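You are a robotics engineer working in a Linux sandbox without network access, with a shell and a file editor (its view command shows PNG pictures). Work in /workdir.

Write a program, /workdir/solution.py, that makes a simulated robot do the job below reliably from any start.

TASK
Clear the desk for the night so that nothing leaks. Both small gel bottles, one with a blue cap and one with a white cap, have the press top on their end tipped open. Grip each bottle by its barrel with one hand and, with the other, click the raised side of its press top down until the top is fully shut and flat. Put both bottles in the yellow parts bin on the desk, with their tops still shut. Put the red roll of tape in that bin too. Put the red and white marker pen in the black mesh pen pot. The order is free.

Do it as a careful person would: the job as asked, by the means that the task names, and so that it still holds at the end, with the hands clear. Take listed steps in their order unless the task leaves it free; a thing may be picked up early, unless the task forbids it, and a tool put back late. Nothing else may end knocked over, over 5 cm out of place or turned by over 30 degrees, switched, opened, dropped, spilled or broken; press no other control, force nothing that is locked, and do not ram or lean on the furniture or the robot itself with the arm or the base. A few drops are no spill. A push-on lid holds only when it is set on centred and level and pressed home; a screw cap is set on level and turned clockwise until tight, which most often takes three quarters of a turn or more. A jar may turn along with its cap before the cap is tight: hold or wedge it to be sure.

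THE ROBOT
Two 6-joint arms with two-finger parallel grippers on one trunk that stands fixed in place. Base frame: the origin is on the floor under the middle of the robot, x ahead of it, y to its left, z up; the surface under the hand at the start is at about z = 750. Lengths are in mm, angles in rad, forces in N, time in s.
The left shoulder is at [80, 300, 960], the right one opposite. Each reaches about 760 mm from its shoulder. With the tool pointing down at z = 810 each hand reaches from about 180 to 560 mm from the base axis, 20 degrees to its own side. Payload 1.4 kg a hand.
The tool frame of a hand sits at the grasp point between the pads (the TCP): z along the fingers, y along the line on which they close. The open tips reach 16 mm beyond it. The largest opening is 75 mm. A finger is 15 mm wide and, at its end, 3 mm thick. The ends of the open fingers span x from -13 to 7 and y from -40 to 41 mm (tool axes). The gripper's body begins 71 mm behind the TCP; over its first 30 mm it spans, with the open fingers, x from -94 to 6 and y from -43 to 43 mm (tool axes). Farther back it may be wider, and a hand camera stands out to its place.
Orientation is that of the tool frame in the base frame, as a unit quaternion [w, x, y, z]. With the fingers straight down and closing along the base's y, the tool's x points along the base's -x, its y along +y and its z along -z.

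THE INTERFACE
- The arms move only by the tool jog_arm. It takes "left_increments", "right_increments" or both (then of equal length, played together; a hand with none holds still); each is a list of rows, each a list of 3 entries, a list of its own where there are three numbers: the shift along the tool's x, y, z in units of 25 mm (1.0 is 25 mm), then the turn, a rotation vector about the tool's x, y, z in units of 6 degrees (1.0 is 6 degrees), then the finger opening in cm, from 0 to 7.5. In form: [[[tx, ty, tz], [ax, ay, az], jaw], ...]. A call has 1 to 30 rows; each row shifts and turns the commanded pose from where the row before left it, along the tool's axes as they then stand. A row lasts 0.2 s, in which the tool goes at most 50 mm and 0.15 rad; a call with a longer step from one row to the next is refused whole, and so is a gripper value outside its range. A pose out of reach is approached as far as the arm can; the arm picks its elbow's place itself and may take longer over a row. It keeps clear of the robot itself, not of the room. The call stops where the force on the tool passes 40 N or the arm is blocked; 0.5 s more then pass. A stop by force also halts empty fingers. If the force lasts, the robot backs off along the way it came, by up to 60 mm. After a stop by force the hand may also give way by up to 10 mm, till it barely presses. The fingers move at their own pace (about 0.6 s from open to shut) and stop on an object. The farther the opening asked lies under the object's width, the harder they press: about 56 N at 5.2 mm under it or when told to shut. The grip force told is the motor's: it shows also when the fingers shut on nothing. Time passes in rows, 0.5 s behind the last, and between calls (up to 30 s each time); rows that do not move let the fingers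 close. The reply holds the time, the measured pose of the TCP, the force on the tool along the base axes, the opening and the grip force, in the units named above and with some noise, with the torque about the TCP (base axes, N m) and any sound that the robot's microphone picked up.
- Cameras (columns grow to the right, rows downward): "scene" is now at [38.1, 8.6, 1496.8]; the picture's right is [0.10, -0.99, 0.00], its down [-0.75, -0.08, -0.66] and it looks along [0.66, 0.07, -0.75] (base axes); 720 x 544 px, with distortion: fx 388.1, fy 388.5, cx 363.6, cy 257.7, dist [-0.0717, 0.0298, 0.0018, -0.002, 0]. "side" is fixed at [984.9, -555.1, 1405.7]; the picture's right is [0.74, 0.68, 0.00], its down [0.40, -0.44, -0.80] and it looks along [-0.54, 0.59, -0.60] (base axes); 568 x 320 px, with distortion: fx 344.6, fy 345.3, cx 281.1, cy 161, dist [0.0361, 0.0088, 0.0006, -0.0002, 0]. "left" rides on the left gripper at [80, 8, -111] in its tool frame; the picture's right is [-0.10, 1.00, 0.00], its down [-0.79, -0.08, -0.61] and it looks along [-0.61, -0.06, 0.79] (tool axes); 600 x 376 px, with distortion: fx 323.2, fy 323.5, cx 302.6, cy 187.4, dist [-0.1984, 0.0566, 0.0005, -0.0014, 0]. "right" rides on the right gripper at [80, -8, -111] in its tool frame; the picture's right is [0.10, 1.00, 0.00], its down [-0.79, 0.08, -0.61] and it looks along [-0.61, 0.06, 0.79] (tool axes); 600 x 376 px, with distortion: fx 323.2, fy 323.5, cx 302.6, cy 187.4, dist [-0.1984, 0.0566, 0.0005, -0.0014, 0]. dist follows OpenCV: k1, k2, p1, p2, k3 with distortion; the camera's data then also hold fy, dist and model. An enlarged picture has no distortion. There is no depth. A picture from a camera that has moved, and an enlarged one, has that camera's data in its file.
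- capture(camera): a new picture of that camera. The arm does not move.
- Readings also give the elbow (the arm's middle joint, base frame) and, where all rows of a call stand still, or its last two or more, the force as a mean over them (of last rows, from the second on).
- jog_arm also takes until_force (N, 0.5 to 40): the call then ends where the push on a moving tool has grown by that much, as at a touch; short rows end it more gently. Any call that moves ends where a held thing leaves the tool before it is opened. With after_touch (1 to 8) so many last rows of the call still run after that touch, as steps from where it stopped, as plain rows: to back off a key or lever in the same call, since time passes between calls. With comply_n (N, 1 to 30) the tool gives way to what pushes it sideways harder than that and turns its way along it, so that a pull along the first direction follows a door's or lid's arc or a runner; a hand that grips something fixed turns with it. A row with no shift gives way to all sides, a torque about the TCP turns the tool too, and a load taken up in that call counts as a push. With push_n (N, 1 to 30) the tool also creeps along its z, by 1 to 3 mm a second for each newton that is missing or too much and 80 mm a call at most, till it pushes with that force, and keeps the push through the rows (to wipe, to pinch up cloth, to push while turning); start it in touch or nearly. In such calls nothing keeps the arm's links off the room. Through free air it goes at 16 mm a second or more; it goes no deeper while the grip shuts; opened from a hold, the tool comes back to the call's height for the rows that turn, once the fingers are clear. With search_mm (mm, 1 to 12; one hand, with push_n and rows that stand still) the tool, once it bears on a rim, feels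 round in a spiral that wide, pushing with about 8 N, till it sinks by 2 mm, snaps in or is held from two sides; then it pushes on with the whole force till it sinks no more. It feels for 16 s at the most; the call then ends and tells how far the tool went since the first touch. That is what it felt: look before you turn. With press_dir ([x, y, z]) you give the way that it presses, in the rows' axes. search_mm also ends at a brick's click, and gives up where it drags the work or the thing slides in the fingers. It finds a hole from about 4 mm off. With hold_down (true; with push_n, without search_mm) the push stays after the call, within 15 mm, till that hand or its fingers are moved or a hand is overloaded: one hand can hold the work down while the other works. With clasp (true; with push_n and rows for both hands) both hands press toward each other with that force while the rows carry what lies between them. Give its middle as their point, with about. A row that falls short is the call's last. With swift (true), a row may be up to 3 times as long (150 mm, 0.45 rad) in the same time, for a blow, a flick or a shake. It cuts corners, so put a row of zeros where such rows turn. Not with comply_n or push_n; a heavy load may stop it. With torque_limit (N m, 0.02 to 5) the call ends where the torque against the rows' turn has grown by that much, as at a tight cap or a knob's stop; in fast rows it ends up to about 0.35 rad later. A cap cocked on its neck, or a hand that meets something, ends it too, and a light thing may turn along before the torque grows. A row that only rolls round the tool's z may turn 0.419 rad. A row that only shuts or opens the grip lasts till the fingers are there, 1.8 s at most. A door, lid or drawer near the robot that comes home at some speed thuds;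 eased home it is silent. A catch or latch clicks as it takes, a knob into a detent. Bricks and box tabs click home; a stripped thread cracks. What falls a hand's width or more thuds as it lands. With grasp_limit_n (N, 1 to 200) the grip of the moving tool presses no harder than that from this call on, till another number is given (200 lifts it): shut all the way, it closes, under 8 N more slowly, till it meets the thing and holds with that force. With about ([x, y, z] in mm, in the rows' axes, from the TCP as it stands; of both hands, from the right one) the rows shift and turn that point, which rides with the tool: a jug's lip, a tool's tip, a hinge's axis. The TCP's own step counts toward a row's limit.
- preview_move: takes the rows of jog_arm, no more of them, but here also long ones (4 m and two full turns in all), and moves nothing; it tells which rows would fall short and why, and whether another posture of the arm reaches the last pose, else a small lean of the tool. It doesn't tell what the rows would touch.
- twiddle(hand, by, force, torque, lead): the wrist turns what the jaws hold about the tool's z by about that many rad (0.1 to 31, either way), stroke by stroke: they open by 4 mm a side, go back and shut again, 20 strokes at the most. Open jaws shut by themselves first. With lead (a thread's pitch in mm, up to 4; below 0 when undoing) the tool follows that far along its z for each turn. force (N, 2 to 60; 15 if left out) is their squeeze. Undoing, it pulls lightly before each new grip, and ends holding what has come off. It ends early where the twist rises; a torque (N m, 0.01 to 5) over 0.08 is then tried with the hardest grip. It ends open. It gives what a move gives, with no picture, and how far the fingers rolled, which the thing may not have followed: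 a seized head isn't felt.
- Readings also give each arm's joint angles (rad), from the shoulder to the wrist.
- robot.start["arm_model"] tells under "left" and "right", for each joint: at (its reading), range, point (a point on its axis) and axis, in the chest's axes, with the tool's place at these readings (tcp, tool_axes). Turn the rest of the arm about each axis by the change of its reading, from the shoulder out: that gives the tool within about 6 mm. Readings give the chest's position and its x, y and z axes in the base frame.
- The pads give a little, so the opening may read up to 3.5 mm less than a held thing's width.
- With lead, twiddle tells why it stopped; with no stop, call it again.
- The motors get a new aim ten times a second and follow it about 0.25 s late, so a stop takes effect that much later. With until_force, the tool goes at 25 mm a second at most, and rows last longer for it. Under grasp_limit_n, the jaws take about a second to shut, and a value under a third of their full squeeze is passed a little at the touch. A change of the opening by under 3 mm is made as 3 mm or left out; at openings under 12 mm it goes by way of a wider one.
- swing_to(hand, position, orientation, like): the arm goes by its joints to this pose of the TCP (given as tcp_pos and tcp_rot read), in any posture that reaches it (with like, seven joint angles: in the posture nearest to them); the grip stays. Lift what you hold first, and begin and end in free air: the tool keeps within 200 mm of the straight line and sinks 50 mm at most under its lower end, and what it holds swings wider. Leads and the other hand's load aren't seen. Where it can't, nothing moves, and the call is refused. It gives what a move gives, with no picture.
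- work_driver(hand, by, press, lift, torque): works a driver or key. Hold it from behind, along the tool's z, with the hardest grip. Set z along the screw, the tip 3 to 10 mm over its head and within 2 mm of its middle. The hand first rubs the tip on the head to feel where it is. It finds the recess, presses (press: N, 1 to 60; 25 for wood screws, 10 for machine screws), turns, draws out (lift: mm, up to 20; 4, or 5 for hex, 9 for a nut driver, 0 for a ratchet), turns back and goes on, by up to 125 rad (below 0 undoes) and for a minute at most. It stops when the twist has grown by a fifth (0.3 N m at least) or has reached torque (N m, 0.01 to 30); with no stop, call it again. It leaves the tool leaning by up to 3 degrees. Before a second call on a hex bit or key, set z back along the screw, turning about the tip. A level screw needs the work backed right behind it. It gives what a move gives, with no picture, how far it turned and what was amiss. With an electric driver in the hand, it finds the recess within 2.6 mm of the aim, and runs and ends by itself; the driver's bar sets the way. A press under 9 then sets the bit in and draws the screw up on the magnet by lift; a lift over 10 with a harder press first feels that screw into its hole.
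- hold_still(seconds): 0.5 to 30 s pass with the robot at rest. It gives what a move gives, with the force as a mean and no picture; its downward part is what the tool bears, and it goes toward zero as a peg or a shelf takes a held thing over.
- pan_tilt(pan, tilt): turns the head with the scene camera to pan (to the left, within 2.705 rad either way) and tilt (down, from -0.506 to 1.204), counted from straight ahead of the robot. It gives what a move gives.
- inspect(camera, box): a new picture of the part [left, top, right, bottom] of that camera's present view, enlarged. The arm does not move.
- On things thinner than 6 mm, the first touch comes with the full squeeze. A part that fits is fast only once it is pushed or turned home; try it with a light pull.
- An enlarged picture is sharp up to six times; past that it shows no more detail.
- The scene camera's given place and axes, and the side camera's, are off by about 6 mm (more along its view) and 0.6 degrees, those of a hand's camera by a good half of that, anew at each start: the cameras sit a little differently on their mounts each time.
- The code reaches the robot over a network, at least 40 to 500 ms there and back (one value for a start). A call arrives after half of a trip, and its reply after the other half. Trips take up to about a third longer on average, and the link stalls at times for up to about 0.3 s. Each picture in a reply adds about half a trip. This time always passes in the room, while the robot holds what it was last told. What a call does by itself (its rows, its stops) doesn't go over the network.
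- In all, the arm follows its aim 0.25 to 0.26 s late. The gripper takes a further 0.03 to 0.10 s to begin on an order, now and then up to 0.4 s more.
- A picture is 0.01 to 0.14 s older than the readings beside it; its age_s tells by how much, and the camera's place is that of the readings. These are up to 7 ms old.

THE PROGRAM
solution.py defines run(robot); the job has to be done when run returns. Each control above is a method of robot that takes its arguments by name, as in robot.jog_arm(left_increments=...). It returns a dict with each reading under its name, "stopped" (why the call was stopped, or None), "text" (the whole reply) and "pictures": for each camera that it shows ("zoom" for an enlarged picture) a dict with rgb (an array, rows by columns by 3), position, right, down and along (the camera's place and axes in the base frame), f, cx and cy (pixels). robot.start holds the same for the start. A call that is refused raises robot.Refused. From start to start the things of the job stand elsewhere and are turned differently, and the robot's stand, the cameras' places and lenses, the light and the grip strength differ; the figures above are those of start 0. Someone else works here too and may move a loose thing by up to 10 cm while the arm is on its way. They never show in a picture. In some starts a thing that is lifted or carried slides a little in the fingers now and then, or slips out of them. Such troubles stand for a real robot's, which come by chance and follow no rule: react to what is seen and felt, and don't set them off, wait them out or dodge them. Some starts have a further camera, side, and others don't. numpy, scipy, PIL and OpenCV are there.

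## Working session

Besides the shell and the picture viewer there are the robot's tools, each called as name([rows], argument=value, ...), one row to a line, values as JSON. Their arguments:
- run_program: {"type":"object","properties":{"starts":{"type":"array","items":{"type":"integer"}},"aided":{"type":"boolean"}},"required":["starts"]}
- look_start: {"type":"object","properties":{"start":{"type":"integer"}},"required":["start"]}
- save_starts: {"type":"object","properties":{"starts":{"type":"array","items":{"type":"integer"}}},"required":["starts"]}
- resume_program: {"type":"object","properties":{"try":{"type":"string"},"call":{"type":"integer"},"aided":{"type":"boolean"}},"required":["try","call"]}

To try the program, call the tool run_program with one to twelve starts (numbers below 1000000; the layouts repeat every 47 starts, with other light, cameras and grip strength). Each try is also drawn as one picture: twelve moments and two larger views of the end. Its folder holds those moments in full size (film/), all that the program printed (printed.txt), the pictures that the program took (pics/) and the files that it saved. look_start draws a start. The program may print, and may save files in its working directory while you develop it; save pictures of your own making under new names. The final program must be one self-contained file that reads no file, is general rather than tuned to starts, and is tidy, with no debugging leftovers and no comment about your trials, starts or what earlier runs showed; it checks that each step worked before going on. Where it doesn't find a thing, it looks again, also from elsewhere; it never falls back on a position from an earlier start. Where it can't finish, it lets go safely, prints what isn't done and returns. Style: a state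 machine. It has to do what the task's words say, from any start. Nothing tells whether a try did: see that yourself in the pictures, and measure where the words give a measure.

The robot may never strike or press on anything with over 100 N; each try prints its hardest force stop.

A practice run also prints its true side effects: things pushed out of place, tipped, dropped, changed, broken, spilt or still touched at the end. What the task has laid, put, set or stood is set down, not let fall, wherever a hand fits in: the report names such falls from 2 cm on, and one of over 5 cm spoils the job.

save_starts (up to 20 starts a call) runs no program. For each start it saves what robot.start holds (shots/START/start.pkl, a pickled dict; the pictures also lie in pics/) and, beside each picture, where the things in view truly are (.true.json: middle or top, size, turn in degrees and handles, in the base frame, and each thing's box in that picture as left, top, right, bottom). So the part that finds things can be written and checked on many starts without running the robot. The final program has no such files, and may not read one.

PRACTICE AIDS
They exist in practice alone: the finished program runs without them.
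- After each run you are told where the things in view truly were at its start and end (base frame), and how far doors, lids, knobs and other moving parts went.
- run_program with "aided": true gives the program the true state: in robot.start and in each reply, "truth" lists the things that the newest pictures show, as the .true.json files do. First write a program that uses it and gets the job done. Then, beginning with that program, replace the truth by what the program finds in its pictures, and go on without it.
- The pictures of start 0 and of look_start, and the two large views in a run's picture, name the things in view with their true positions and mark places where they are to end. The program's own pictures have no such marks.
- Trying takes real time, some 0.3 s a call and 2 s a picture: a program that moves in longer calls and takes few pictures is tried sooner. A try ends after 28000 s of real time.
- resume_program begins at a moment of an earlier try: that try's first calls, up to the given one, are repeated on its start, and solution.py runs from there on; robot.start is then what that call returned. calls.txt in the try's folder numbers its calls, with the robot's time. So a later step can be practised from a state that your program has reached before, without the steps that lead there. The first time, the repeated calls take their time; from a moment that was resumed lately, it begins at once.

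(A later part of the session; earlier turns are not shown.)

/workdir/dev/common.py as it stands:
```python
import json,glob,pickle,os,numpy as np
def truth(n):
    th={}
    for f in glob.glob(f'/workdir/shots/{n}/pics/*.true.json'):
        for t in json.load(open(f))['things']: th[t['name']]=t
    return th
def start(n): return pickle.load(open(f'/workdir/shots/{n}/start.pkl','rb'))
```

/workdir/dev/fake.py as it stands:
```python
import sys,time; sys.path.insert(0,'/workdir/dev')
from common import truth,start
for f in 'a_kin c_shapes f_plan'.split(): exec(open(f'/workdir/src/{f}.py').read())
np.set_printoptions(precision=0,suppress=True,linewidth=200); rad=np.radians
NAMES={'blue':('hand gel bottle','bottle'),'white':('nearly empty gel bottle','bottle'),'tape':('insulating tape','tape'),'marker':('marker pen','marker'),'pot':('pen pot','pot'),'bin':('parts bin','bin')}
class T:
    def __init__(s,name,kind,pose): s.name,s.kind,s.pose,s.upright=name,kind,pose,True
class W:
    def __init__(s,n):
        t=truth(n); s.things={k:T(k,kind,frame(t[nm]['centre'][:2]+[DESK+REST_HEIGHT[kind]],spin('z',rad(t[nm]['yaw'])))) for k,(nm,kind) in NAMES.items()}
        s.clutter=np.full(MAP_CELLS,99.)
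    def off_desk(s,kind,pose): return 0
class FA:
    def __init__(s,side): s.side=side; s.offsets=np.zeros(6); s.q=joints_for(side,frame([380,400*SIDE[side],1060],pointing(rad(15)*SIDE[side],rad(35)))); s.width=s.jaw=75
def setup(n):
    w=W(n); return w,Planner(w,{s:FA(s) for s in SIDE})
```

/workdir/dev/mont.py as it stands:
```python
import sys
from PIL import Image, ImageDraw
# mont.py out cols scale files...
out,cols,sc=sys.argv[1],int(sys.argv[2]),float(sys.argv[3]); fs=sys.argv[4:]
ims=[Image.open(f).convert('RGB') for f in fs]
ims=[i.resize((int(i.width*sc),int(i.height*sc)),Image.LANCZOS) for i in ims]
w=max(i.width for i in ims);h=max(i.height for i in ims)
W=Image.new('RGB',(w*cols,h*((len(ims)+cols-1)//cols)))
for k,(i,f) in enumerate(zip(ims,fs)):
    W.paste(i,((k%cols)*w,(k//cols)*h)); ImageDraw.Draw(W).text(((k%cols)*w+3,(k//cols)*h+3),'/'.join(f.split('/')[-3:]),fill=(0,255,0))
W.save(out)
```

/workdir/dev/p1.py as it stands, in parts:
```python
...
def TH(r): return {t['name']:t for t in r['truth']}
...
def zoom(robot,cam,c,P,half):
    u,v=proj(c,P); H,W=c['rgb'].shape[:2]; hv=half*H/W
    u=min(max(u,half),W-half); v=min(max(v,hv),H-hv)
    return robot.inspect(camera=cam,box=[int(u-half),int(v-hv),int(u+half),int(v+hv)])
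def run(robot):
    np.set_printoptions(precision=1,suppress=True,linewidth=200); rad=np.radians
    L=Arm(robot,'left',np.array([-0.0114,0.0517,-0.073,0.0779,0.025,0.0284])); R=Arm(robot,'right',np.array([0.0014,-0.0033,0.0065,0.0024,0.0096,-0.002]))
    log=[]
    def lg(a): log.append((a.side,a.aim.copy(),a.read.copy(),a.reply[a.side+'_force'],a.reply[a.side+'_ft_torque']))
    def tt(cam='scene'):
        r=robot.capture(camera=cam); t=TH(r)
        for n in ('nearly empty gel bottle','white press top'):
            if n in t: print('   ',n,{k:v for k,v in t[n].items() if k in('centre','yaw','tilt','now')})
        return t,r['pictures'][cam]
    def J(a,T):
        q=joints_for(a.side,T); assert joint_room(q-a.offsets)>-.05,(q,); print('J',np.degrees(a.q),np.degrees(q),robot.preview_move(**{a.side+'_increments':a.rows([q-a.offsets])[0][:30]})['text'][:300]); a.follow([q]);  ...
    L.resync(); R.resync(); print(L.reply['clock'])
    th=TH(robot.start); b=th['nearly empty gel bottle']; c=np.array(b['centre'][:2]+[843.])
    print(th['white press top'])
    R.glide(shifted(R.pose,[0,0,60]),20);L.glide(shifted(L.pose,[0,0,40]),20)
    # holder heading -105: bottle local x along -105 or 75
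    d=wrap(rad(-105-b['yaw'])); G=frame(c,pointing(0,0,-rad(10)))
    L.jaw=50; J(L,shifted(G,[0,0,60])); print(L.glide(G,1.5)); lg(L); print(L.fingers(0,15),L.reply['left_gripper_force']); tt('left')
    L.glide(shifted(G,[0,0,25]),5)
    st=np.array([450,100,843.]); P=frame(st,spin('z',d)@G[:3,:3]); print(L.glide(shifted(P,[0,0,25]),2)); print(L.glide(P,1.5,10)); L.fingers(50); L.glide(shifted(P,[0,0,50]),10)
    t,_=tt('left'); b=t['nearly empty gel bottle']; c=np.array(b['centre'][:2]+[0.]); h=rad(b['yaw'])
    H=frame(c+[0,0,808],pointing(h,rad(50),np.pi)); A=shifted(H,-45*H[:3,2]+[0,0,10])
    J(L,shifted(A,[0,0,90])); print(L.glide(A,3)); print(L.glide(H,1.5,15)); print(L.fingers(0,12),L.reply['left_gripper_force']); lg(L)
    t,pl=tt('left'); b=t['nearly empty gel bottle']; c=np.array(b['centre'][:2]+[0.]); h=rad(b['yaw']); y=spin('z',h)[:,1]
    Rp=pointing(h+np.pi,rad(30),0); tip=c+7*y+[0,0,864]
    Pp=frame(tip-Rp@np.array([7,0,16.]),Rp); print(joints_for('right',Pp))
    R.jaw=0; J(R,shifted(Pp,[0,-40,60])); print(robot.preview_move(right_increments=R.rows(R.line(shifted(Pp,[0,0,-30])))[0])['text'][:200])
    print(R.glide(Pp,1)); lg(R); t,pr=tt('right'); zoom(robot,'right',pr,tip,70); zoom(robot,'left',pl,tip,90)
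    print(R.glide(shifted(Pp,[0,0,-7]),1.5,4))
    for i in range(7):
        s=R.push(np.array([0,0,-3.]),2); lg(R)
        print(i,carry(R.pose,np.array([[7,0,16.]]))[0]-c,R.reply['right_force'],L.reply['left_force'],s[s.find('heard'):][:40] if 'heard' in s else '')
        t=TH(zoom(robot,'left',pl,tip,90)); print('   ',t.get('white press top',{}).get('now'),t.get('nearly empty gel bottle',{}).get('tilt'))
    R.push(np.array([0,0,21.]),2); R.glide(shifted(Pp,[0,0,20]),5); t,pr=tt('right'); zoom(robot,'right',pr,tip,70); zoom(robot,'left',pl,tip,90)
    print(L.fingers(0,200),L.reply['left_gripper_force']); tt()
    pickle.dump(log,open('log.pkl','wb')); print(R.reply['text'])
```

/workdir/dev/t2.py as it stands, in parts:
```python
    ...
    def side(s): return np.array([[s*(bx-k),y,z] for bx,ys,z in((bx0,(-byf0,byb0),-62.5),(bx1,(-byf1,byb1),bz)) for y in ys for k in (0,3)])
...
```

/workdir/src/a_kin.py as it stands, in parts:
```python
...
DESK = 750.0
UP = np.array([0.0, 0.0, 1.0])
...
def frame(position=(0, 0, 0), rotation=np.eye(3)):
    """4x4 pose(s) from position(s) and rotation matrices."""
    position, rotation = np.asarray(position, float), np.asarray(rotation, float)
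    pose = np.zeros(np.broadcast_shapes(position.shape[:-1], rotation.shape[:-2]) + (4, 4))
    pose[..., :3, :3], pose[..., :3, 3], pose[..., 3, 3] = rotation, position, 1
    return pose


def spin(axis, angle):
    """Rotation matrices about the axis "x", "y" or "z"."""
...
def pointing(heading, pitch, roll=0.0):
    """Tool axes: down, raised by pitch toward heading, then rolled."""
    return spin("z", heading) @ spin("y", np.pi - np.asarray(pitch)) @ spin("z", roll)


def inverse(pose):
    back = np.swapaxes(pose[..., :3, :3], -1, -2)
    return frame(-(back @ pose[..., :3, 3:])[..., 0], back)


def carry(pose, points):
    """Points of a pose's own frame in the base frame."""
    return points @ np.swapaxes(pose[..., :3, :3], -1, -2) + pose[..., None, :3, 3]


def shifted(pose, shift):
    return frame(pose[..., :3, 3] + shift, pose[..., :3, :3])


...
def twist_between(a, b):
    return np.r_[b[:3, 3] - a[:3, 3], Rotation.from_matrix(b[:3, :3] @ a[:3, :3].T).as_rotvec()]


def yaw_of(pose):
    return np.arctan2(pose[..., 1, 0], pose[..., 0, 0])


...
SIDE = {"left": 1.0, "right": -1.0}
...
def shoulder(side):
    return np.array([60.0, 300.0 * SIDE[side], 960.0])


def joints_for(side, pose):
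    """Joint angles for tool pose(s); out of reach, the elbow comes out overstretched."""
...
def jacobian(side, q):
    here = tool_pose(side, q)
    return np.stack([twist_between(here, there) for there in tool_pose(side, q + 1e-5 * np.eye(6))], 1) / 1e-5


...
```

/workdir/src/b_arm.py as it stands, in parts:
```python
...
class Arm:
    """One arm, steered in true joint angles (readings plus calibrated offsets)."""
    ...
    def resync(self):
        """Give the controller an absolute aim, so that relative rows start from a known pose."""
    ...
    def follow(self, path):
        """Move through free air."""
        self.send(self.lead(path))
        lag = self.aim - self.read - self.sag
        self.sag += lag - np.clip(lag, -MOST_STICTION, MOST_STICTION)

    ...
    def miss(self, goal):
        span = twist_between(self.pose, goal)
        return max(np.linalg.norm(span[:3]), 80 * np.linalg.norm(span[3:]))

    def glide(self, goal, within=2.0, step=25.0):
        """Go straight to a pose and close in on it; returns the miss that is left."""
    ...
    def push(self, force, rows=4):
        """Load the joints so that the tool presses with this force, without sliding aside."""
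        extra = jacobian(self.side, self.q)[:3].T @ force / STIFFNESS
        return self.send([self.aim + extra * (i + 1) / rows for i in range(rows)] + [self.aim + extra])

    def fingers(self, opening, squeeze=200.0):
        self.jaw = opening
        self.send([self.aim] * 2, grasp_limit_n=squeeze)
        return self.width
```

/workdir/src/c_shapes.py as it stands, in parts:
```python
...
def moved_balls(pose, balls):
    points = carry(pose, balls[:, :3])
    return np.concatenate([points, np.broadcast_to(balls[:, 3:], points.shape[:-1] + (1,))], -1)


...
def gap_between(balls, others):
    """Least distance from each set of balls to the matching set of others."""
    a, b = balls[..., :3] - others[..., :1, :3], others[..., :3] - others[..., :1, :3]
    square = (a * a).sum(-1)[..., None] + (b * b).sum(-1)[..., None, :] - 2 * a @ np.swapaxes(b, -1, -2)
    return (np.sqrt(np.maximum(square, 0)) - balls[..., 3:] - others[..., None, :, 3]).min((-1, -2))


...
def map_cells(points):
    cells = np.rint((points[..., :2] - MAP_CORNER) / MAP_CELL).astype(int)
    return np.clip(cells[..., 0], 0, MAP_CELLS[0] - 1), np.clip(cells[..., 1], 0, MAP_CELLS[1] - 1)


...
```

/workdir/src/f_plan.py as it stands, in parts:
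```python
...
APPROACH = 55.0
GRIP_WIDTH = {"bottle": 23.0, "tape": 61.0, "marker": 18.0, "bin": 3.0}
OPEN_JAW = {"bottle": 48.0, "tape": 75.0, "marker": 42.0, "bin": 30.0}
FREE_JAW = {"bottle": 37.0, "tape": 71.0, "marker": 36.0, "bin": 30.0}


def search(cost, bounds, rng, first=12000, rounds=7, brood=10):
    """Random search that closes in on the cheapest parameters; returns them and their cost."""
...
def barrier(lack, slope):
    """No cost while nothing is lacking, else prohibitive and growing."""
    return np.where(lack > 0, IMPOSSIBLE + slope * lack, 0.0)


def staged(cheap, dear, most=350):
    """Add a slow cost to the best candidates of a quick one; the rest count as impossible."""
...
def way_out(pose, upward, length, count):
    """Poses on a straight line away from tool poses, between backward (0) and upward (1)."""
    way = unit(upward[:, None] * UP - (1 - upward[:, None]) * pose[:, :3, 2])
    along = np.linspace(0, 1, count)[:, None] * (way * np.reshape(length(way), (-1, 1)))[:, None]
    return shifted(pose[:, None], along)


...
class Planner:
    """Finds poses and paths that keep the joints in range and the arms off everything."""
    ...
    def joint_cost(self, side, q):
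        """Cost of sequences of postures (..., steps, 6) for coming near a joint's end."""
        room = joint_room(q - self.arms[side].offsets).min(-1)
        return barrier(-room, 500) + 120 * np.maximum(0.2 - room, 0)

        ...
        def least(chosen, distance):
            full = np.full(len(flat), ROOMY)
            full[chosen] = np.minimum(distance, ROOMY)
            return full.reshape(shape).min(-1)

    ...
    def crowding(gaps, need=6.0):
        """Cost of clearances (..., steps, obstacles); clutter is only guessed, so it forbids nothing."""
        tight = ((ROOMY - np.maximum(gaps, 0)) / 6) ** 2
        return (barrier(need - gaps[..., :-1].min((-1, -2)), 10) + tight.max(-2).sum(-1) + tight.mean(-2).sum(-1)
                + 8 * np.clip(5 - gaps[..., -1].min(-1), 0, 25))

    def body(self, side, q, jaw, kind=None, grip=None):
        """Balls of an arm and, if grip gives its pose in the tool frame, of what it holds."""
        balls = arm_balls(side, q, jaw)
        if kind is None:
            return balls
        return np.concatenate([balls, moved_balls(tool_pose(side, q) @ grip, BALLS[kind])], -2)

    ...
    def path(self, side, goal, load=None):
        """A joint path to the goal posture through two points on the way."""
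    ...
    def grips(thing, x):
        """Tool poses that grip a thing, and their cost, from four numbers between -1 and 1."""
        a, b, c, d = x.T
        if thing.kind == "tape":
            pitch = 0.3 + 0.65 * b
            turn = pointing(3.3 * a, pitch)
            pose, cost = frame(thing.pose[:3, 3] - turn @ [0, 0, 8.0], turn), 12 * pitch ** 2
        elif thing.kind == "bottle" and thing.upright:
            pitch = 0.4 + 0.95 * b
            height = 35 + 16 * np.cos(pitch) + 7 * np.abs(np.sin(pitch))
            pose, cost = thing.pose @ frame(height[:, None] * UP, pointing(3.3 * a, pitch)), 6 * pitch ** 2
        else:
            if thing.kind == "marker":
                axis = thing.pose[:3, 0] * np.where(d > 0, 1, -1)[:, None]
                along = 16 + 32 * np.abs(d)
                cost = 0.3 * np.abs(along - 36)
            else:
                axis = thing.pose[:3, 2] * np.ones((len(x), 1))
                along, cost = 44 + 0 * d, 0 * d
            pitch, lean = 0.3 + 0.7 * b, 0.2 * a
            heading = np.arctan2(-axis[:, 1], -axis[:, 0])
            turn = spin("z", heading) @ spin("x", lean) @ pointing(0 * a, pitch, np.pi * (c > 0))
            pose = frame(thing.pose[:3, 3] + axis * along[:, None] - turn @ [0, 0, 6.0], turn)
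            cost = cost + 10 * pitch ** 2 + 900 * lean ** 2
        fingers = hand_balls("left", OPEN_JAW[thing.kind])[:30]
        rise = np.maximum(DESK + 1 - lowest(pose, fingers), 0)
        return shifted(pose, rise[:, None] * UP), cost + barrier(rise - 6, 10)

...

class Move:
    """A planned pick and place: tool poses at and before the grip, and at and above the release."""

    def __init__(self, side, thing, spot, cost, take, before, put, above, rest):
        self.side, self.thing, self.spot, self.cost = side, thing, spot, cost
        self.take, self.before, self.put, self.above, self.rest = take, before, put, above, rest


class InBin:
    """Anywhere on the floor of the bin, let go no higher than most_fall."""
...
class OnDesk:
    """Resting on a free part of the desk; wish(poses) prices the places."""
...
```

View /workdir/view/a.png

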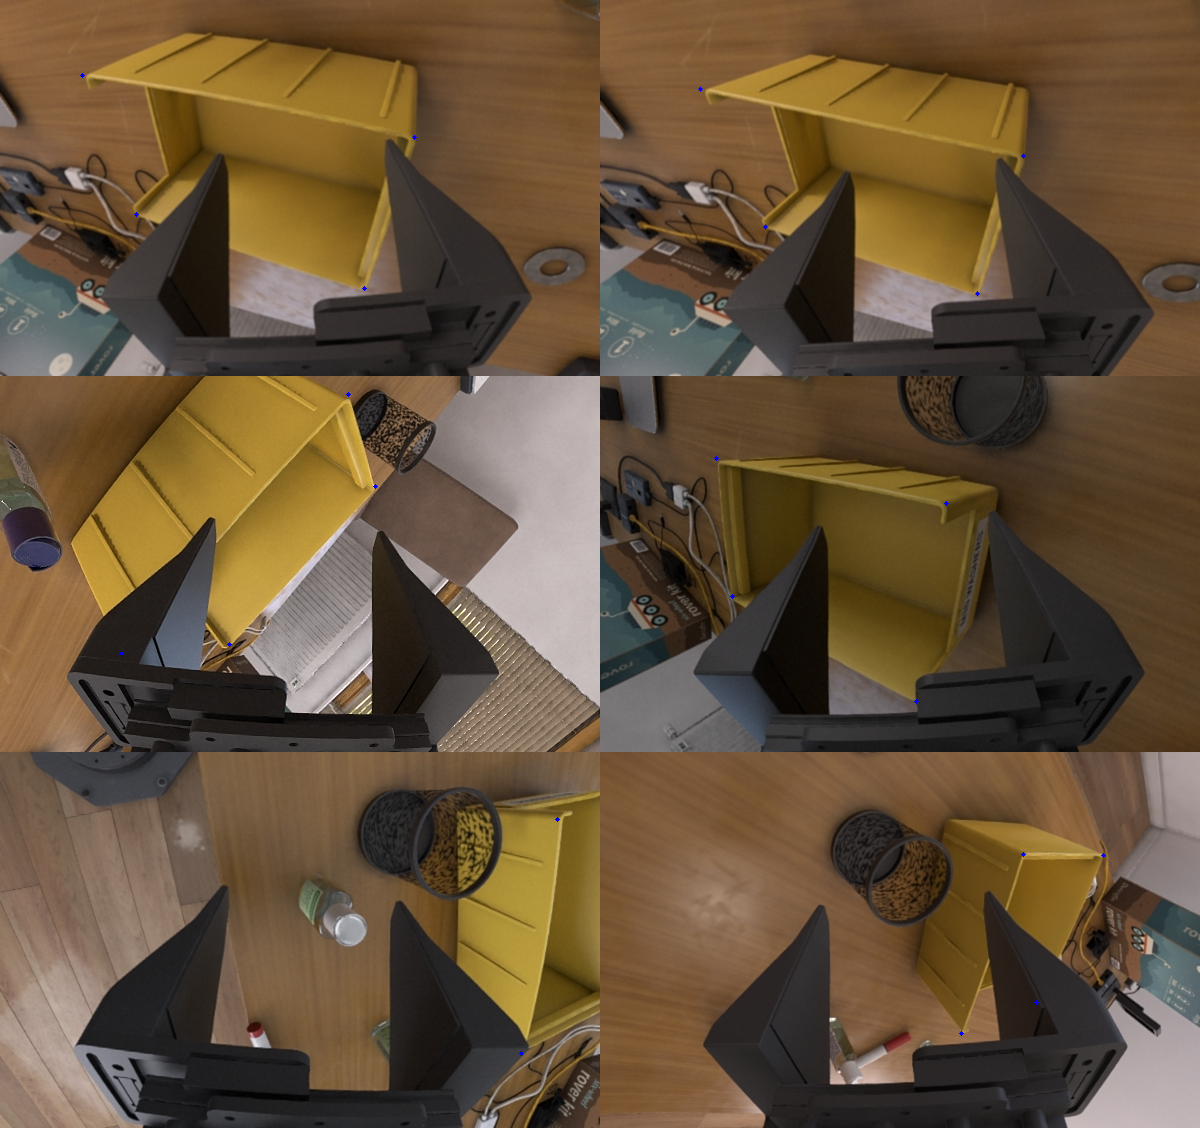

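```bash
cd /workdir
python3 - <<'EOF'
s=open('src/f_plan.py').read()
s=s.replace('''GRIP_WIDTH = {"bottle": 23.0, "tape": 61.0, "marker": 18.0, "bin": 3.0}
OPEN_JAW = {"bottle": 48.0, "tape": 75.0, "marker": 42.0, "bin": 30.0}
FREE_JAW = {"bottle": 37.0, "tape": 71.0, "marker": 36.0, "bin": 30.0}
''','''OPEN_JAW = {"bottle": 48.0, "tape": 33.0, "marker": 42.0, "bin": 34.0, "pot": 30.0}
FREE_JAW = {"bottle": 37.0, "tape": 27.0, "marker": 36.0}
PRESS_LEVER = 6.0
''')
s=s.replace('''            pitch = 0.3 + 0.65 * b
            turn = pointing(3.3 * a, pitch)
            pose, cost = frame(thing.pose[:3, 3] - turn @ [0, 0, 8.0], turn), 12 * pitch ** 2
''','''            pitch = 0.2 + 0.55 * b
            turn = pointing(3.3 * a, pitch)
            wall = thing.pose[:3, 3] + 23.5 * np.where(c > 0, 1, -1)[:, None] * turn[:, :, 1]
            pose, cost = frame(wall - turn @ [-2.0, 0, 9.0], turn), 12 * pitch ** 2
''')
s=s.replace('''

class Move:''','''
    def slide(self, side, thing, wish, goal=None, ignore=()):
        """Plan to pinch the rim of a container and slide it to the goal, or to where wish is least."""
        home, jaw = thing.pose, OPEN_JAW[thing.kind]
        part = np.linspace(0, 1, 7)[:, None]

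        def build(x):
            if thing.kind == "bin":
                back = np.abs(x[:, 0]) < 0.33
                rim = np.where(back[:, None], np.c_[42 * x[:, 1], 111 + 0 * back], np.c_[71 * np.sign(x[:, 0]), 88 * x[:, 1]])
                heading = np.where(back, 0, np.pi / 2) + np.pi * (x[:, 2] > 0)
                top, cost = 62.5, 12.0 * back
            else:
                rim = 39 * np.c_[np.cos(3.3 * x[:, 0]), np.sin(3.3 * x[:, 0])]
                heading, top, cost = 3.3 * x[:, 0] + np.pi / 2 + np.pi * (x[:, 2] > 0), 49.0, 0.0
            turn = pointing(heading, x[:, 3])
            take = home @ frame(np.c_[rim, top - 14 + 16 * np.cos(x[:, 3]) + 7 * np.sin(x[:, 3]) - 6], turn)
            change = x[:, 5:8] if goal is None else np.tile(twist_between(home, goal)[[0, 1, 5]], (len(x), 1))
            steps = change[:, None] * part + 4 * part * (1 - part) * x[:, None, 8:11]
            track = frame(home[:3, 3] + steps * [1, 1, 0], spin("z", yaw_of(home) + steps[..., 2]))
            cost = cost + (np.linalg.norm(np.diff(steps * [1, 1, 90], axis=1), axis=-1).sum(1)) / 8
            return way_out(take, x[:, 4], lambda way: 45, 3), track, inverse(take) @ home, cost

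        def cost(x):
            come, track, grip, cheap = build(x)
            hand = track @ inverse(grip)[:, None]
            leave = shifted(hand[:, -1:], (come[:, -1, :3, 3] - come[:, 0, :3, 3])[:, None])
            q = joints_for(side, np.concatenate([come, hand, leave], 1))
            cheap = cheap + self.joint_cost(side, q) + wish(track[:, -1])

            def dear(i):
                total = self.crowding(self.gaps(side, self.body(side, q[i, :3], jaw), ignore, [thing], False))
                gaps = self.gaps(side, self.body(side, q[i, 3:], jaw), [thing, *ignore], other=False)
                swept = self.gaps(side, moved_balls(track[i], BALLS[thing.kind]), [thing, *ignore], other=False)
                slack = np.maximum(12 - swept[:, :1], 0)
                total += self.crowding(np.minimum(gaps, swept + slack)[..., 1:], 8.0)
                return total + self.world.off_desk(thing.kind, track[i]).max(1)
            return staged(cheap, dear, 200)

        bounds = [(-1, 1)] * 3 + [(0.2, 1.2), (0.4, 1), (-260, 130), (-260, 260), (-1.2, 1.2),
                                  (-70, 70), (-70, 70), (-0.4, 0.4)]
        x, price = search(cost, bounds, self.rng, 30000, 9)
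        come, track, grip, _ = build(x)
        move = Move(side, thing, None, price, come[0, 0], come[0, -1], None, None, track[0, -1])
        move.track = track[0]
        return move

    def station(self, holder, bottle, wish=None):
        """Plan a barrel grip and a press, where the bottle stands or, given a wish, on a new place."""
        presser = "left" if holder == "right" else "right"

        def build(x):
            stand = np.repeat(bottle.pose[None], len(x), 0)
            if wish:
                stand = frame(np.c_[x[:, 7:9], np.full(len(x), DESK + BOTTLE_HALF_HEIGHT)], spin("z", x[:, 9]))
            hold = stand @ frame(x[:, 2:3] * UP, pointing(np.pi * (x[:, 0] > 0), x[:, 1], np.pi))
            turn = pointing(yaw_of(hold @ frame(rotation=spin("y", -np.pi / 2))) + np.pi + x[:, 3], x[:, 4], x[:, 5])
            return stand, way_out(hold, 0.5 * x[:, 6], lambda way: APPROACH, 3), self.press_pose(stand, turn)

        def cost(x):
            stand, come, press = build(x)
            q_hold = joints_for(holder, come)
            q_press = joints_for(presser, shifted(press[:, None], np.outer([-8, 10, 45], UP)))
            cheap = self.joint_cost(holder, q_hold) + self.joint_cost(presser, q_press) + 8 * x[:, 4] ** 2
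            if wish:
                cheap += wish(stand) + self.world.off_desk("bottle", stand)

            def dear(i):
                holding = self.body(holder, q_hold[i], OPEN_JAW["bottle"])
                pressing = self.body(presser, q_press[i], 0)
                total = self.crowding(self.gaps(holder, holding, [bottle], other=False))
                total += self.crowding(self.gaps(presser, pressing, [bottle], other=False))
                total += self.crowding(self.gaps(holder, moved_balls(stand[i, None], BALLS["bottle"]),
                                                 [bottle], other=False)[..., 1:], 12.0)
                between = gap_between(pressing, self.body(holder, q_hold[i, :1], 25))
                lack = (np.array([14, 24, 24]) - between).max(1)
                return total + barrier(lack, 10) + 3 * np.maximum(lack + 12, 0)
            return staged(cheap, dear, 200)

        bounds = [(-1, 1), (0.65, 1.0), (0, 17), (-1.3, 1.3), (0.3, 1.0), (-3.6, 3.6), (0, 1),
                  (300, 640), (-230, 260), (-3.3, 3.3)]
        x, price = search(cost, bounds, self.rng, 60000 if wish else 6000, 9)
        stand, come, press = build(x)
        return Station(holder, presser, price, stand[0], come[0, 0], come[0, -1], press[0, :3, :3])

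    @staticmethod
    def press_pose(stand, turn):
        """The tool pose whose shut fingertips touch the raised side of a top that lies flat."""
        corners = FINGERTIP @ np.swapaxes(turn, -1, -2)
        height = corners[..., 2:] - corners[..., 2:].min(-2, keepdims=True)
        weight = np.exp(-height / 1.5)
        tip = (corners * weight).sum(-2) / weight.sum(-2)
        tip[..., 2] = corners[..., 2].min(-1)
        return frame(carry(stand, np.array([[0, PRESS_LEVER, CAP_TOP]]))[..., 0, :] - tip, turn)


class Station:
    """Where a bottle stands to be shut, how one hand holds it, and how the other is turned."""

    def __init__(self, holder, presser, cost, stand, hold, before, turn):
        self.holder, self.presser, self.cost = holder, presser, cost
        self.stand, self.hold, self.before, self.turn = stand, hold, before, turn


class Move:''')
open('src/f_plan.py','w').write(s)
s=open('dev/fake.py').read()
s=s.replace("    def off_desk(s,kind,pose): return 0\n",'''        foot=np.vstack([moved_balls(t.pose,BALLS[t.kind])[:,:2] for t in s.things.values()])
        m=np.zeros(MAP_CELLS,np.uint8); cv2.fillConvexPoly(m,cv2.convexHull(np.rint((foot-MAP_CORNER)/MAP_CELL).astype(np.int32)[:,::-1].copy()),1)
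        s.inland=(cv2.distanceTransform(m,cv2.DIST_L2,5)-cv2.distanceTransform(1-m,cv2.DIST_L2,5))*MAP_CELL
    def off_desk(s,kind,pose): return barrier({'bin':40,'bottle':12}.get(kind,25)-s.inland[map_cells(pose[...,:3,3])],5)
''')
s+='''
def reachable(side):
    def wish(pose):
        d=shoulder(side)[:2]-pose[:,:2,3]; D=np.linalg.norm(d,axis=1); psi=np.arccos(np.clip((-pose[:,:2,1]*d).sum(1)/D,-1,1))
        return 1.5*np.maximum(D-np.interp(psi,[.5,1.05,1.5],[660,620,585]),0)
    return wish
'''
open('dev/fake.py','w').write(s)
EOF
cat > dev/dr.py <<'EOF'
from fake import *
for n in range(int(sys.argv[1]),47,2):
    w,P=setup(n); T=w.things; t0=time.time(); b=T['bin']; home=b.pose
    def tape():
        m=P.move('left',T['tape'],InBin(b,18)); return '%4.0f/%2.0f'%(m.cost,m.rest[2,3]-763.5)
    out=[str(n),tape()]
    if float(out[1].split('/')[0])>110:
        for ign in ([],['marker','white','blue'],['marker','white','blue','pot']):
            ms=[P.slide(s,b,reachable('left'),ignore=[T[k] for k in ign]) for s in SIDE]; m=min(ms,key=lambda m:m.cost)
            sv={k:T[k].pose for k in ign}
            for k in ign: T[k].pose=None
            b.pose=m.rest; out.append('| %s %4.0f w%3.0f d%s -> %s'%(m.side[0],m.cost,reachable('left')(m.rest[None])[0],twist_between(home,m.rest)[[0,1,5]]*[1,1,57],tape())); b.pose=home
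            for k in ign: T[k].pose=sv[k]
            if float(out[-1].split('>')[1].split('/')[0])<130 and m.cost<1000: break
    print(' '.join(out),'%.0fs'%(time.time()-t0),flush=True)
EOF
cd dev; export OMP_NUM_THREADS=1 OPENBLAS_NUM_THREADS=1; (python3 dr.py 1 > /tmp/t1 2>&1 &) ; python3 dr.py 0; sleep 15; cat /tmp/t1
```

```text
Traceback (most recent call last):
  File "/workdir/dev/dr.py", line 9, in <module>
    ms=[P.slide(s,b,reachable('left'),ignore=[T[k] for k in ign]) for s in SIDE]; m=min(ms,key=lambda m:m.cost)
        ~~~~~~~^^^^^^^^^^^^^^^^^^^^^^^^^^^^^^^^^^^^^^^^^^^^^^^^^^
  File "<string>", line 266, in slide
  File "<string>", line 16, in search
  File "<string>", line 262, in cost
  File "<string>", line 38, in staged
  File "<string>", line 260, in dear
ValueError: operands could not be broadcast together with shapes (200,8,8) (200,7,8) Traceback (most recent call last):
  File "/workdir/dev/dr.py", line 9, in <module>
    ms=[P.slide(s,b,reachable('left'),ignore=[T[k] for k in ign]) for s in SIDE]; m=min(ms,key=lambda m:m.cost)
        ~~~~~~~^^^^^^^^^^^^^^^^^^^^^^^^^^^^^^^^^^^^^^^^^^^^^^^^^^
  File "<string>", line 266, in slide
  File "<string>", line 16, in search
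  File "<string>", line 262, in cost
  File "<string>", line 38, in staged
  File "<string>", line 260, in dear
ValueError: operands could not be broadcast together with shapes (200,8,8) (200,7,8) 
```

```bash
cd /workdir; python3 - <<'EOF'
s=open('src/f_plan.py').read()
old=s[s.index("                gaps = self.gaps(side, self.body(side, q[i, 3:], jaw)"):s.index("                return total + self.world.off_desk(thing.kind, track[i])")]
s=s.replace(old,'''                skip = [thing, *ignore]
                total += self.crowding(self.gaps(side, self.body(side, q[i, 3:], jaw), skip, other=False))
                swept = self.gaps(side, moved_balls(track[i, 1:-1 if goal is not None else None], BALLS[thing.kind]), skip, other=False)
                total += self.crowding(swept[..., 1:])
''').replace("part = np.linspace(0, 1, 7)","part = np.linspace(0, 1, 8)")
open('src/f_plan.py','w').write(s)
EOF
cd dev; export OMP_NUM_THREADS=1 OPENBLAS_NUM_THREADS=1; (python3 dr.py 1 > /tmp/t1 2>&1 &) ; python3 dr.py 0; sleep 25; cat /tmp/t1
```

```text
0 1312/14 | r   69 w 31 d[-76.  47.  65.] ->   75/ 8 7s
2 1309/15 | l   48 w  0 d[-173.   46.   13.] ->   91/11 4s
4 1219/13 | l   27 w  0 d[-101.  -50.   15.] ->   98/10 4s
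6 1330/15 | l 5591 w  0 d[-123.   -2.   23.] ->  124/15 | l 5589 w  0 d[-133.   24.   12.] ->  134/16 | l 5588 w  0 d[-124.  -46.   17.] ->   78/ 8 7s
8 1303/15 | l   40 w  0 d[-91.  78.  14.] ->   86/ 9 4s
10 1243/16 | l   24 w  0 d[-109.   59.  -14.] ->   90/ 9 5s
12   59/ 3 1s
14 1312/16 | l   36 w  0 d[-74.  34. -37.] ->  123/13 5s
16 1371/16 | r   63 w 12 d[-124.  162.   -1.] ->  119/15 3s
18 1323/14 | r   28 w  0 d[-164.   47.  -34.] ->   92/12 4s
20 1247/17 | l   21 w  0 d[-96. -50. -12.] ->   59/ 2 5s
22   82/ 7 1s
24 1333/16 | r  143 w 98 d[-108.  -41.   68.] ->  132/14 | l   26 w  0 d[-145.   66.   -4.] ->   88/ 9 8s
26  108/14 1s
28 1229/11 | l   43 w  0 d[-106.  -32.   -9.] ->   99/12 4s
30 1328/ 4 | l   25 w  0 d[-154.    5.   -2.] ->   98/ 9 4s
32 1229/17 | l   33 w  0 d[-115.  -25.  -17.] ->  105/13 4s
34 1255/18 | r   42 w  0 d[-78.  58. -27.] ->   99/12 5s
36   98/11 1s
38 1213/13 | l   15 w  0 d[-68.   5.   3.] ->   98/10 4s
40  100/14 1s
42  125/17 | l   14 w  0 d[-58.  12.  16.] ->   91/10 4s
44 1226/14 | l   19 w  0 d[-99.  32.   1.] ->   89/ 8 4s
46 1318/15 | l   73 w 33 d[-149.   21.  -26.] ->  105/12 3s
1 1301/16 | l   24 w  0 d[-139.   -4.   28.] ->  101/11 7s
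3  120/15 | l   12 w  0 d[-39.  11.   8.] ->   96/10 6s
5   57/ 1 1s
7   81/ 9 1s
9 1341/ 4 | l 1266 w  0 d[-181.   27.  -51.] -> 1296/ 4 | l   47 w  0 d[-214. -130.  -37.] ->   90/ 8 8s
11  106/16 1s
13 1306/14 | l   26 w  0 d[-156.  -17.   11.] ->  101/13 4s
15 1202/10 | l   16 w  0 d[-78.  -9. -18.] ->   82/ 9 5s
17 1319/13 | l  125 w 80 d[-97.   8.  24.] ->  130/16 | l   46 w  0 d[-139.  -60.   55.] ->  103/12 9s
19 1314/17 | l 1384 w154 d[-61. -38. -68.] -> 1180/15 | l 2293 w 99 d[-124. -230.  -29.] -> 1183/15 | l   54 w  0 d[-168.  -39.   -1.] ->   87/11 10s
21 2373/15 | r 5257 w  0 d[-104.  -41.  -43.] -> 1241/17 | r 5256 w  0 d[-121.   51.    1.] -> 1162/14 | r 5255 w  0 d[-99.  49. -17.] -> 1160/16 5s
23 1305/14 | l 5380 w  0 d[-98.   7. -44.] ->  101/ 9 | l 5381 w  0 d[-120.   11.  -16.] ->  100/11 | l 5382 w  0 d[-92.  48. -46.] ->   61/ 3 7s
25 1261/14 | l   22 w  0 d[-117.  -50.   -0.] ->  102/12 4s
27   77/ 9 1s
29   77/ 5 1s
31  109/15 1s
33 1292/15 | l 5979 w  0 d[-149.  -32.    3.] ->  111/12 | l 5934 w  0 d[-157.    2.   -1.] ->   77/ 4 | l 5930 w  0 d[-122.  -18.   23.] ->   89/12 7s
35 1261/10 | r  100 w 42 d[-45.  89.  42.] ->  107/14 5s
37 1295/15 | r   19 w  0 d[-93.  38. -26.] ->   58/ 2 4s
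39 1268/18 | l  108 w  0 d[-224. -100.   26.] ->   44/ 0 3s
41 1286/13 | l 5614 w  0 d[-155.  -15.    2.] ->  103/14 | l 5613 w  0 d[-156.  -16.    5.] ->  103/13 | l 5610 w  0 d[-137.  -13.   17.] ->   70/ 5 6s
43 1321/16 | l 2758 w100 d[-130.  -65.   15.] -> 1206/14 | l 2663 w  0 d[-213.  -91.  -10.] ->   98/12 | l 1112 w  0 d[-171.   33.   -1.] ->   81/ 9 9s
45 1320/17 | l   42 w  0 d[-67.  69. -35.] ->   93/12 5s
```

```bash
cd /workdir
python3 - <<'EOF'
s=open('dev/fake.py').read()
w=s[s.index("NAMES="):s.index("class FA")].replace("t=truth(n);","t=n;")
p=open('dev/p1.py').read()
head=p[:p.index("def run")]
open('dev/p2.py','w').write(head+"rad=np.radians\n"+w+'''
def run(robot):
    np.set_printoptions(precision=1,suppress=True,linewidth=200)
    A={'left':Arm(robot,'left',np.array([-0.0114,0.0517,-0.073,0.0779,0.025,0.0284])),'right':Arm(robot,'right',np.array([0.0014,-0.0033,0.0065,0.0024,0.0096,-0.002]))}
    w=W(TH(robot.start)); P=Planner(w,A); log=[]
    def lg(a): log.append((a.side,a.aim.copy(),a.read.copy(),a.reply[a.side+'_force'],a.reply[a.side+'_ft_torque']))
    def go(a,T,load=None): a.follow(P.path(a.side,joints_for(a.side,T),load)); lg(a); print(' go miss %.1f'%a.miss(T))
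    def park(a): go(a,frame([380,400*SIDE[a.side],1060],pointing(rad(15)*SIDE[a.side],rad(35))))
    for a in A.values(): a.resync(); park(a)
    for name,top in (('white','white press top'),('blue','blue press top')):
        b=w.things[name]; nm=NAMES[name][0]
        def upd(r):
            t=TH(r); print('   ',t.get(nm,{}).get('centre'),t.get(nm,{}).get('yaw'),t.get(nm,{}).get('tilt'),t.get(top,{}).get('now'))
            if nm in t: b.pose=frame(t[nm]['centre'][:2]+[794.5],spin('z',rad(t[nm]['yaw'])))
            return list(r['pictures'].values())[0]
        st=min((P.station(h,b) for h in SIDE),key=lambda s:s.cost); print('in place',st.cost)
        if st.cost>200:
            st=min((P.station(h,b,lambda p:0) for h in SIDE),key=lambda s:s.cost); print(st.holder,st.cost,st.stand[:3,3],np.degrees(yaw_of(st.stand)))
            spot=OnDesk(w,lambda p:0,[*st.stand[:2,3],yaw_of(st.stand)],(0,0,0))
            m=min((P.move(s,b,spot) for s in SIDE),key=lambda m:m.cost); print(m.side,m.cost); a=A[m.side]
            a.jaw=48; go(a,m.before); print(a.glide(m.take,1.5,15),a.fingers(0,25)); b.grip=inverse(a.pose)@b.pose
            a.glide(shifted(a.pose,30*UP),10); go(a,m.above,b); print(a.glide(m.put,1.5,12)); a.fingers(37); b.pose=m.rest; a.glide(m.above,10); park(a)
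        H,R=A[st.holder],A[st.presser]
        H.jaw=48; go(H,st.before); upd(robot.capture(camera=H.side)); k=b.pose@inverse(st.stand); print(H.glide(k@st.hold,1.5,12),H.fingers(0,12)); pl=upd(robot.capture(camera=H.side))
        Pp=P.press_pose(b.pose,k[:3,:3]@st.turn); print(np.degrees(joints_for(R.side,Pp)),Pp[:3,2])
        R.jaw=0; go(R,shifted(Pp,45*UP)); print(R.glide(shifted(Pp,10*UP),1.0,10)); c=b.pose[:3,3]+57*UP
        pr=upd(robot.capture(camera=R.side)); zoom(robot,R.side,pr,c,70); zoom(robot,H.side,pl,c,90)
        print(R.glide(shifted(Pp,4*UP),1.5,4))
        for i in range(6):
            s=R.push(np.array([0,0,-3.]),2); lg(R)
            print(i,b.pose[:3,:3].T@(R.pose[:3,3]-Pp[:3,3]),R.reply[R.side+'_force'],s[s.find('heard'):][:40] if 'heard' in s else '')
            upd(zoom(robot,H.side,pl,c,90))
            if 'heard' in s: break
        R.push(np.array([0,0,3.*i]),2); R.glide(shifted(Pp,12*UP),5); pr=upd(robot.capture(camera=R.side)); zoom(robot,R.side,pr,c,70); zoom(robot,H.side,pl,c,90)
        R.glide(shifted(Pp,45*UP),10); park(R); H.fingers(48); H.glide(k@st.before,10); park(H)
        pickle.dump(log,open('log.pkl','wb'))
''')
EOF
cat src/a_kin.py src/b_arm.py src/c_shapes.py src/f_plan.py dev/p2.py > solution.py
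```

```text
(no output)
```

run_program(starts=[3], aided=true)

```text
start 3: the program crashed; ended at 101 s after 63 calls; force stops 0; side effects: none; picture: runs/013_start3/film.png
truly, at the start (base frame, mm): hand gel bottle middle [556.0, -57.0, 794.0], turned 2.0 degrees; blue press top middle [556.0, -57.0, 850.0], turned to 20.0 degrees (shut 0.0, open 20.0); parts bin middle [645.0, 83.0, 812.0], turned 36.0 degrees; nearly empty gel bottle middle [396.0, 164.0, 794.0], turned -28.0 degrees; white press top middle [396.0, 164.0, 850.0], turned to 20.0 degrees (shut 0.0, open 20.0); insulating tape middle [296.0, 132.0, 759.0], turned -15.0 degrees; marker pen middle [410.0, 48.0, 759.0], turned -23.0 degrees; pen pot middle [571.0, 296.0, 799.0], turned 171.0 degrees; white gel bottle cap middle [396.0, 164.0, 836.0], turned -28.0 degrees; rechargeable battery middle [359.0, 400.0, 778.0], turned 140.0 degrees; rechargeable battery middle [385.0, 426.0, 778.0], turned 29.0 degrees; rechargeable battery middle [334.0, 426.0, 778.0], turned 103.0 degrees; rechargeable battery middle [359.0, 451.0, 778.0], turned -8.0 degrees; battery rack middle [346.0, 438.0, 761.0], turned -45.0 degrees; rechargeable battery middle [308.0, 451.0, 778.0], turned 66.0 degrees; rechargeable battery middle [334.0, 477.0, 778.0], turned -45.0 degrees
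truly, at the end (base frame, mm): hand gel bottle middle [556.0, -57.0, 794.0], turned 7.0 degrees; blue press top middle [556.0, -57.0, 850.0], turned to 20.0 degrees (shut 0.0, open 20.0); parts bin middle [645.0, 83.0, 812.0], turned 36.0 degrees; nearly empty gel bottle middle [381.0, 148.0, 794.0], turned -95.0 degrees; white press top middle [381.0, 148.0, 850.0], turned to 0.0 degrees (shut 0.0, open 20.0); insulating tape middle [296.0, 132.0, 759.0], turned -15.0 degrees; marker pen middle [410.0, 48.0, 759.0], turned -23.0 degrees; pen pot middle [571.0, 296.0, 799.0], turned 171.0 degrees; gel bottle cap middle [556.0, -57.0, 836.0], turned 7.0 degrees; white gel bottle cap middle [381.0, 148.0, 836.0], turned -95.0 degrees; small usb plug middle [927.0, 103.0, 753.0], turned -13.0 degrees
truly, parts that move: blue press top turns from 0 (shut) to 20 (open) degrees: 20 at the start, 20 to 20 on the way, 20 at the end; white press top turns from 0 (shut) to 20 (open) degrees: 20 at the start, -0 to 20 on the way, 0 at the end; test button slides from 0 (shut) to 2 (open) mm: -0 at the start, -0 to -0 on the way, -0 at the end; battery tester lid turns from 0 (shut) to 125 (open) degrees: -0 at the start, -0 to -0 on the way, -0 at the end
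 go miss 2.7
 go miss 2.0
in place 5478.037148892268
left 23.183390629439742 [380.5 146.7 794.5] -94.6253054073598
left 16.997204598327002
 go miss 1.1
0.896799139625477 22.3
 go miss 2.2
0.37093935279747414
 go miss 8.7
 go miss 4.3
    [381.0, 148.0, 794.0] -95.0 0 20.0
1.3821646932133353 24.1
    [380.0, 148.0, 795.0] -95.0 0 20.0
[42.1 47.1 76.3 28.  63.8 67.8] [ 0.   0.6 -0.8]
 go miss 4.5
0.9212595720887197
    [381.0, 148.0, 795.0] -95.0 0 20.0
3.1958580346370056
0 [-2.2 -1.3  4.8] [1.7, 0.7, 1.9] 
    [381.0, 149.0, 795.0] -95.0 0 19.3
1 [-1.9 -1.2  4.5] [1.6, 0.7, 2.8] 
    [381.0, 149.0, 795.0] -95.0 0 19.3
2 [-1.  -0.5  0.5] [-6.6, -4.9, 3.1] heard: click
    [381.0, 148.0, 794.0] -95.0 0 -0.0
    [381.0, 148.0, 795.0] -95.0 0 0.0
 go miss 3.2
 go miss 3.4
in place 6547.929192406669
left 24.985398518372516 [448.8 217.7 794.5] 106.02719594348537
left 22.289484597502955
 go miss 5.1
Traceback (most recent call last):
  File "solution.py", line 807, in run
    a.jaw=48; go(a,m.before); print(a.glide(m.take,1.5,15),a.fingers(0,25)); b.grip=inverse(a.pose)@b.pose
                                                           ~~~~~~~~~^^^^^^
  File "solution.py", line 266, in fingers
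    self.send([self.aim] * 2, grasp_limit_n=squeeze)
    ~~~~~~~~~^^^^^^^^^^^^^^^^^^^^^^^^^^^^^^^^^^^^^^^
  File "solution.py", line 219, in send
    raise Trouble(f"the {self.side} arm was stopped: {why}")
<run_path>.Trouble: the left arm was stopped: stopped in row 2 (left hand): the held thing left the tool; the commanded pose is now the measured one
```

```bash
cd /workdir
ls runs/013_start3/pics/*.png | tr '\n' ' '; F=($(ls runs/013_start3/pics/*.png | tail -9)); python3 dev/mont.py view/a.png 3 0.7 ${F[0]} ${F[1]} ${F[2]} ${F[6]} ${F[7]} ${F[8]} $(ls runs/013_start3/film/* | tail -1)
```

```text
runs/013_start3/pics/000_left.png runs/013_start3/pics/000_right.png runs/013_start3/pics/000_scene.png runs/013_start3/pics/000_side.png runs/013_start3/pics/023_left.png runs/013_start3/pics/031_left.png runs/013_start3/pics/038_right.png runs/013_start3/pics/039_zoom.png runs/013_start3/pics/040_zoom.png runs/013_start3/pics/048_zoom.png runs/013_start3/pics/051_zoom.png runs/013_start3/pics/053_zoom.png runs/013_start3/pics/058_right.png runs/013_start3/pics/059_zoom.png runs/013_start3/pics/060_zoom.png 
```

View /workdir/view/a.png

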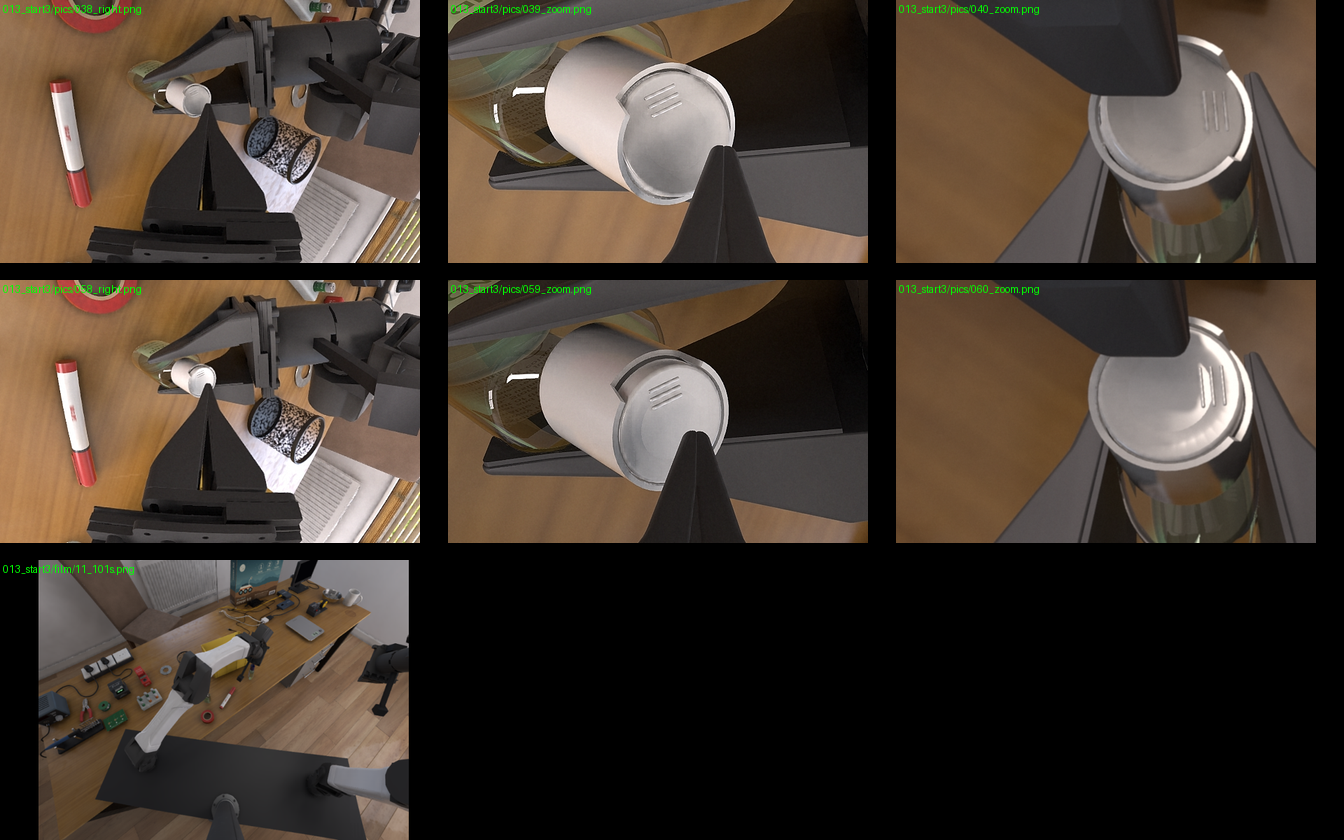

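```bash
cd /workdir; python3 -c "
import cv2; im=cv2.imread('runs/013_start3/film.png'); cv2.imwrite('view/a.png',im[600:,640:])
import pickle,numpy as np
exec(open('src/a_kin.py').read())
np.set_printoptions(precision=2,suppress=True,linewidth=200)
for s,aim,read,F,M in pickle.load(open('runs/013_start3/log.pkl','rb')):
    J=jacobian(s,read); tau=J[:3].T@np.array(F)/1000+J[3:].T@np.array(M); print(s[0],tau,(aim-read)*1000)
"; tail -5 runs/013_start3/calls.txt
```

```text
l [ 0.32 -0.75 -2.35 -1.56 -0.16  0.08] [ -7.3   -7.93   6.76 -11.12  -5.82  -8.29]
r [ 0.8  -0.22 -0.54 -0.36 -0.39  0.12] [ -3.1   -5.93   9.26 -10.62  -4.42  -0.89]
l [-0.13  1.3   3.02  1.98 -0.    0.13] [  4.16  12.51 -10.52   6.21   1.69  -6.05]
l [-0.3   0.45  0.51  0.16  0.12  0.03] [  3.48 -12.71   0.9    1.87  -0.63  -3.98]
l [ 0.55  0.51  0.59  0.23 -0.22  0.02] [-0.3  -9.93 -1.33 -7.12  3.18 11.71]
l [-0.67 -0.16 -0.8  -0.36  0.08  0.11] [ 6.34  7.8   2.06 -5.54 -8.85  9.28]
r [ 0.26 -0.56  0.11  0.35 -0.21 -0.05] [ -1.31  10.41  -4.22  -2.39 -10.11  -0.29]
r [-0.47 -1.13 -1.08 -0.48 -0.05  0.06] [ 0.38 15.29 11.37 23.55 22.78 -0.55]
r [-0.43 -1.58 -1.34 -0.54 -0.16  0.1 ] [ 0.38 22.03 19.23 24.94 28.   -0.52]
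r [ 1.3  -0.92  1.15  1.2  -0.86 -0.16] [ 0.38 27.76 14.08 42.28 26.22 -7.48]
r [ 0.42  0.26 -0.3  -0.53 -0.25  0.1 ] [ -3.1  -10.93   7.26   8.61   5.14  -2.89]
l [ 0.45  1.02  1.73  0.84 -0.23  0.13] [  0.11 -11.26  -5.24   1.88   6.18  -5.98]
59 95.2 s jog_arm
60 96.0 s jog_arm
61 96.8 s jog_arm
62 100.2 s jog_arm
63 101.0 s swing_to
```

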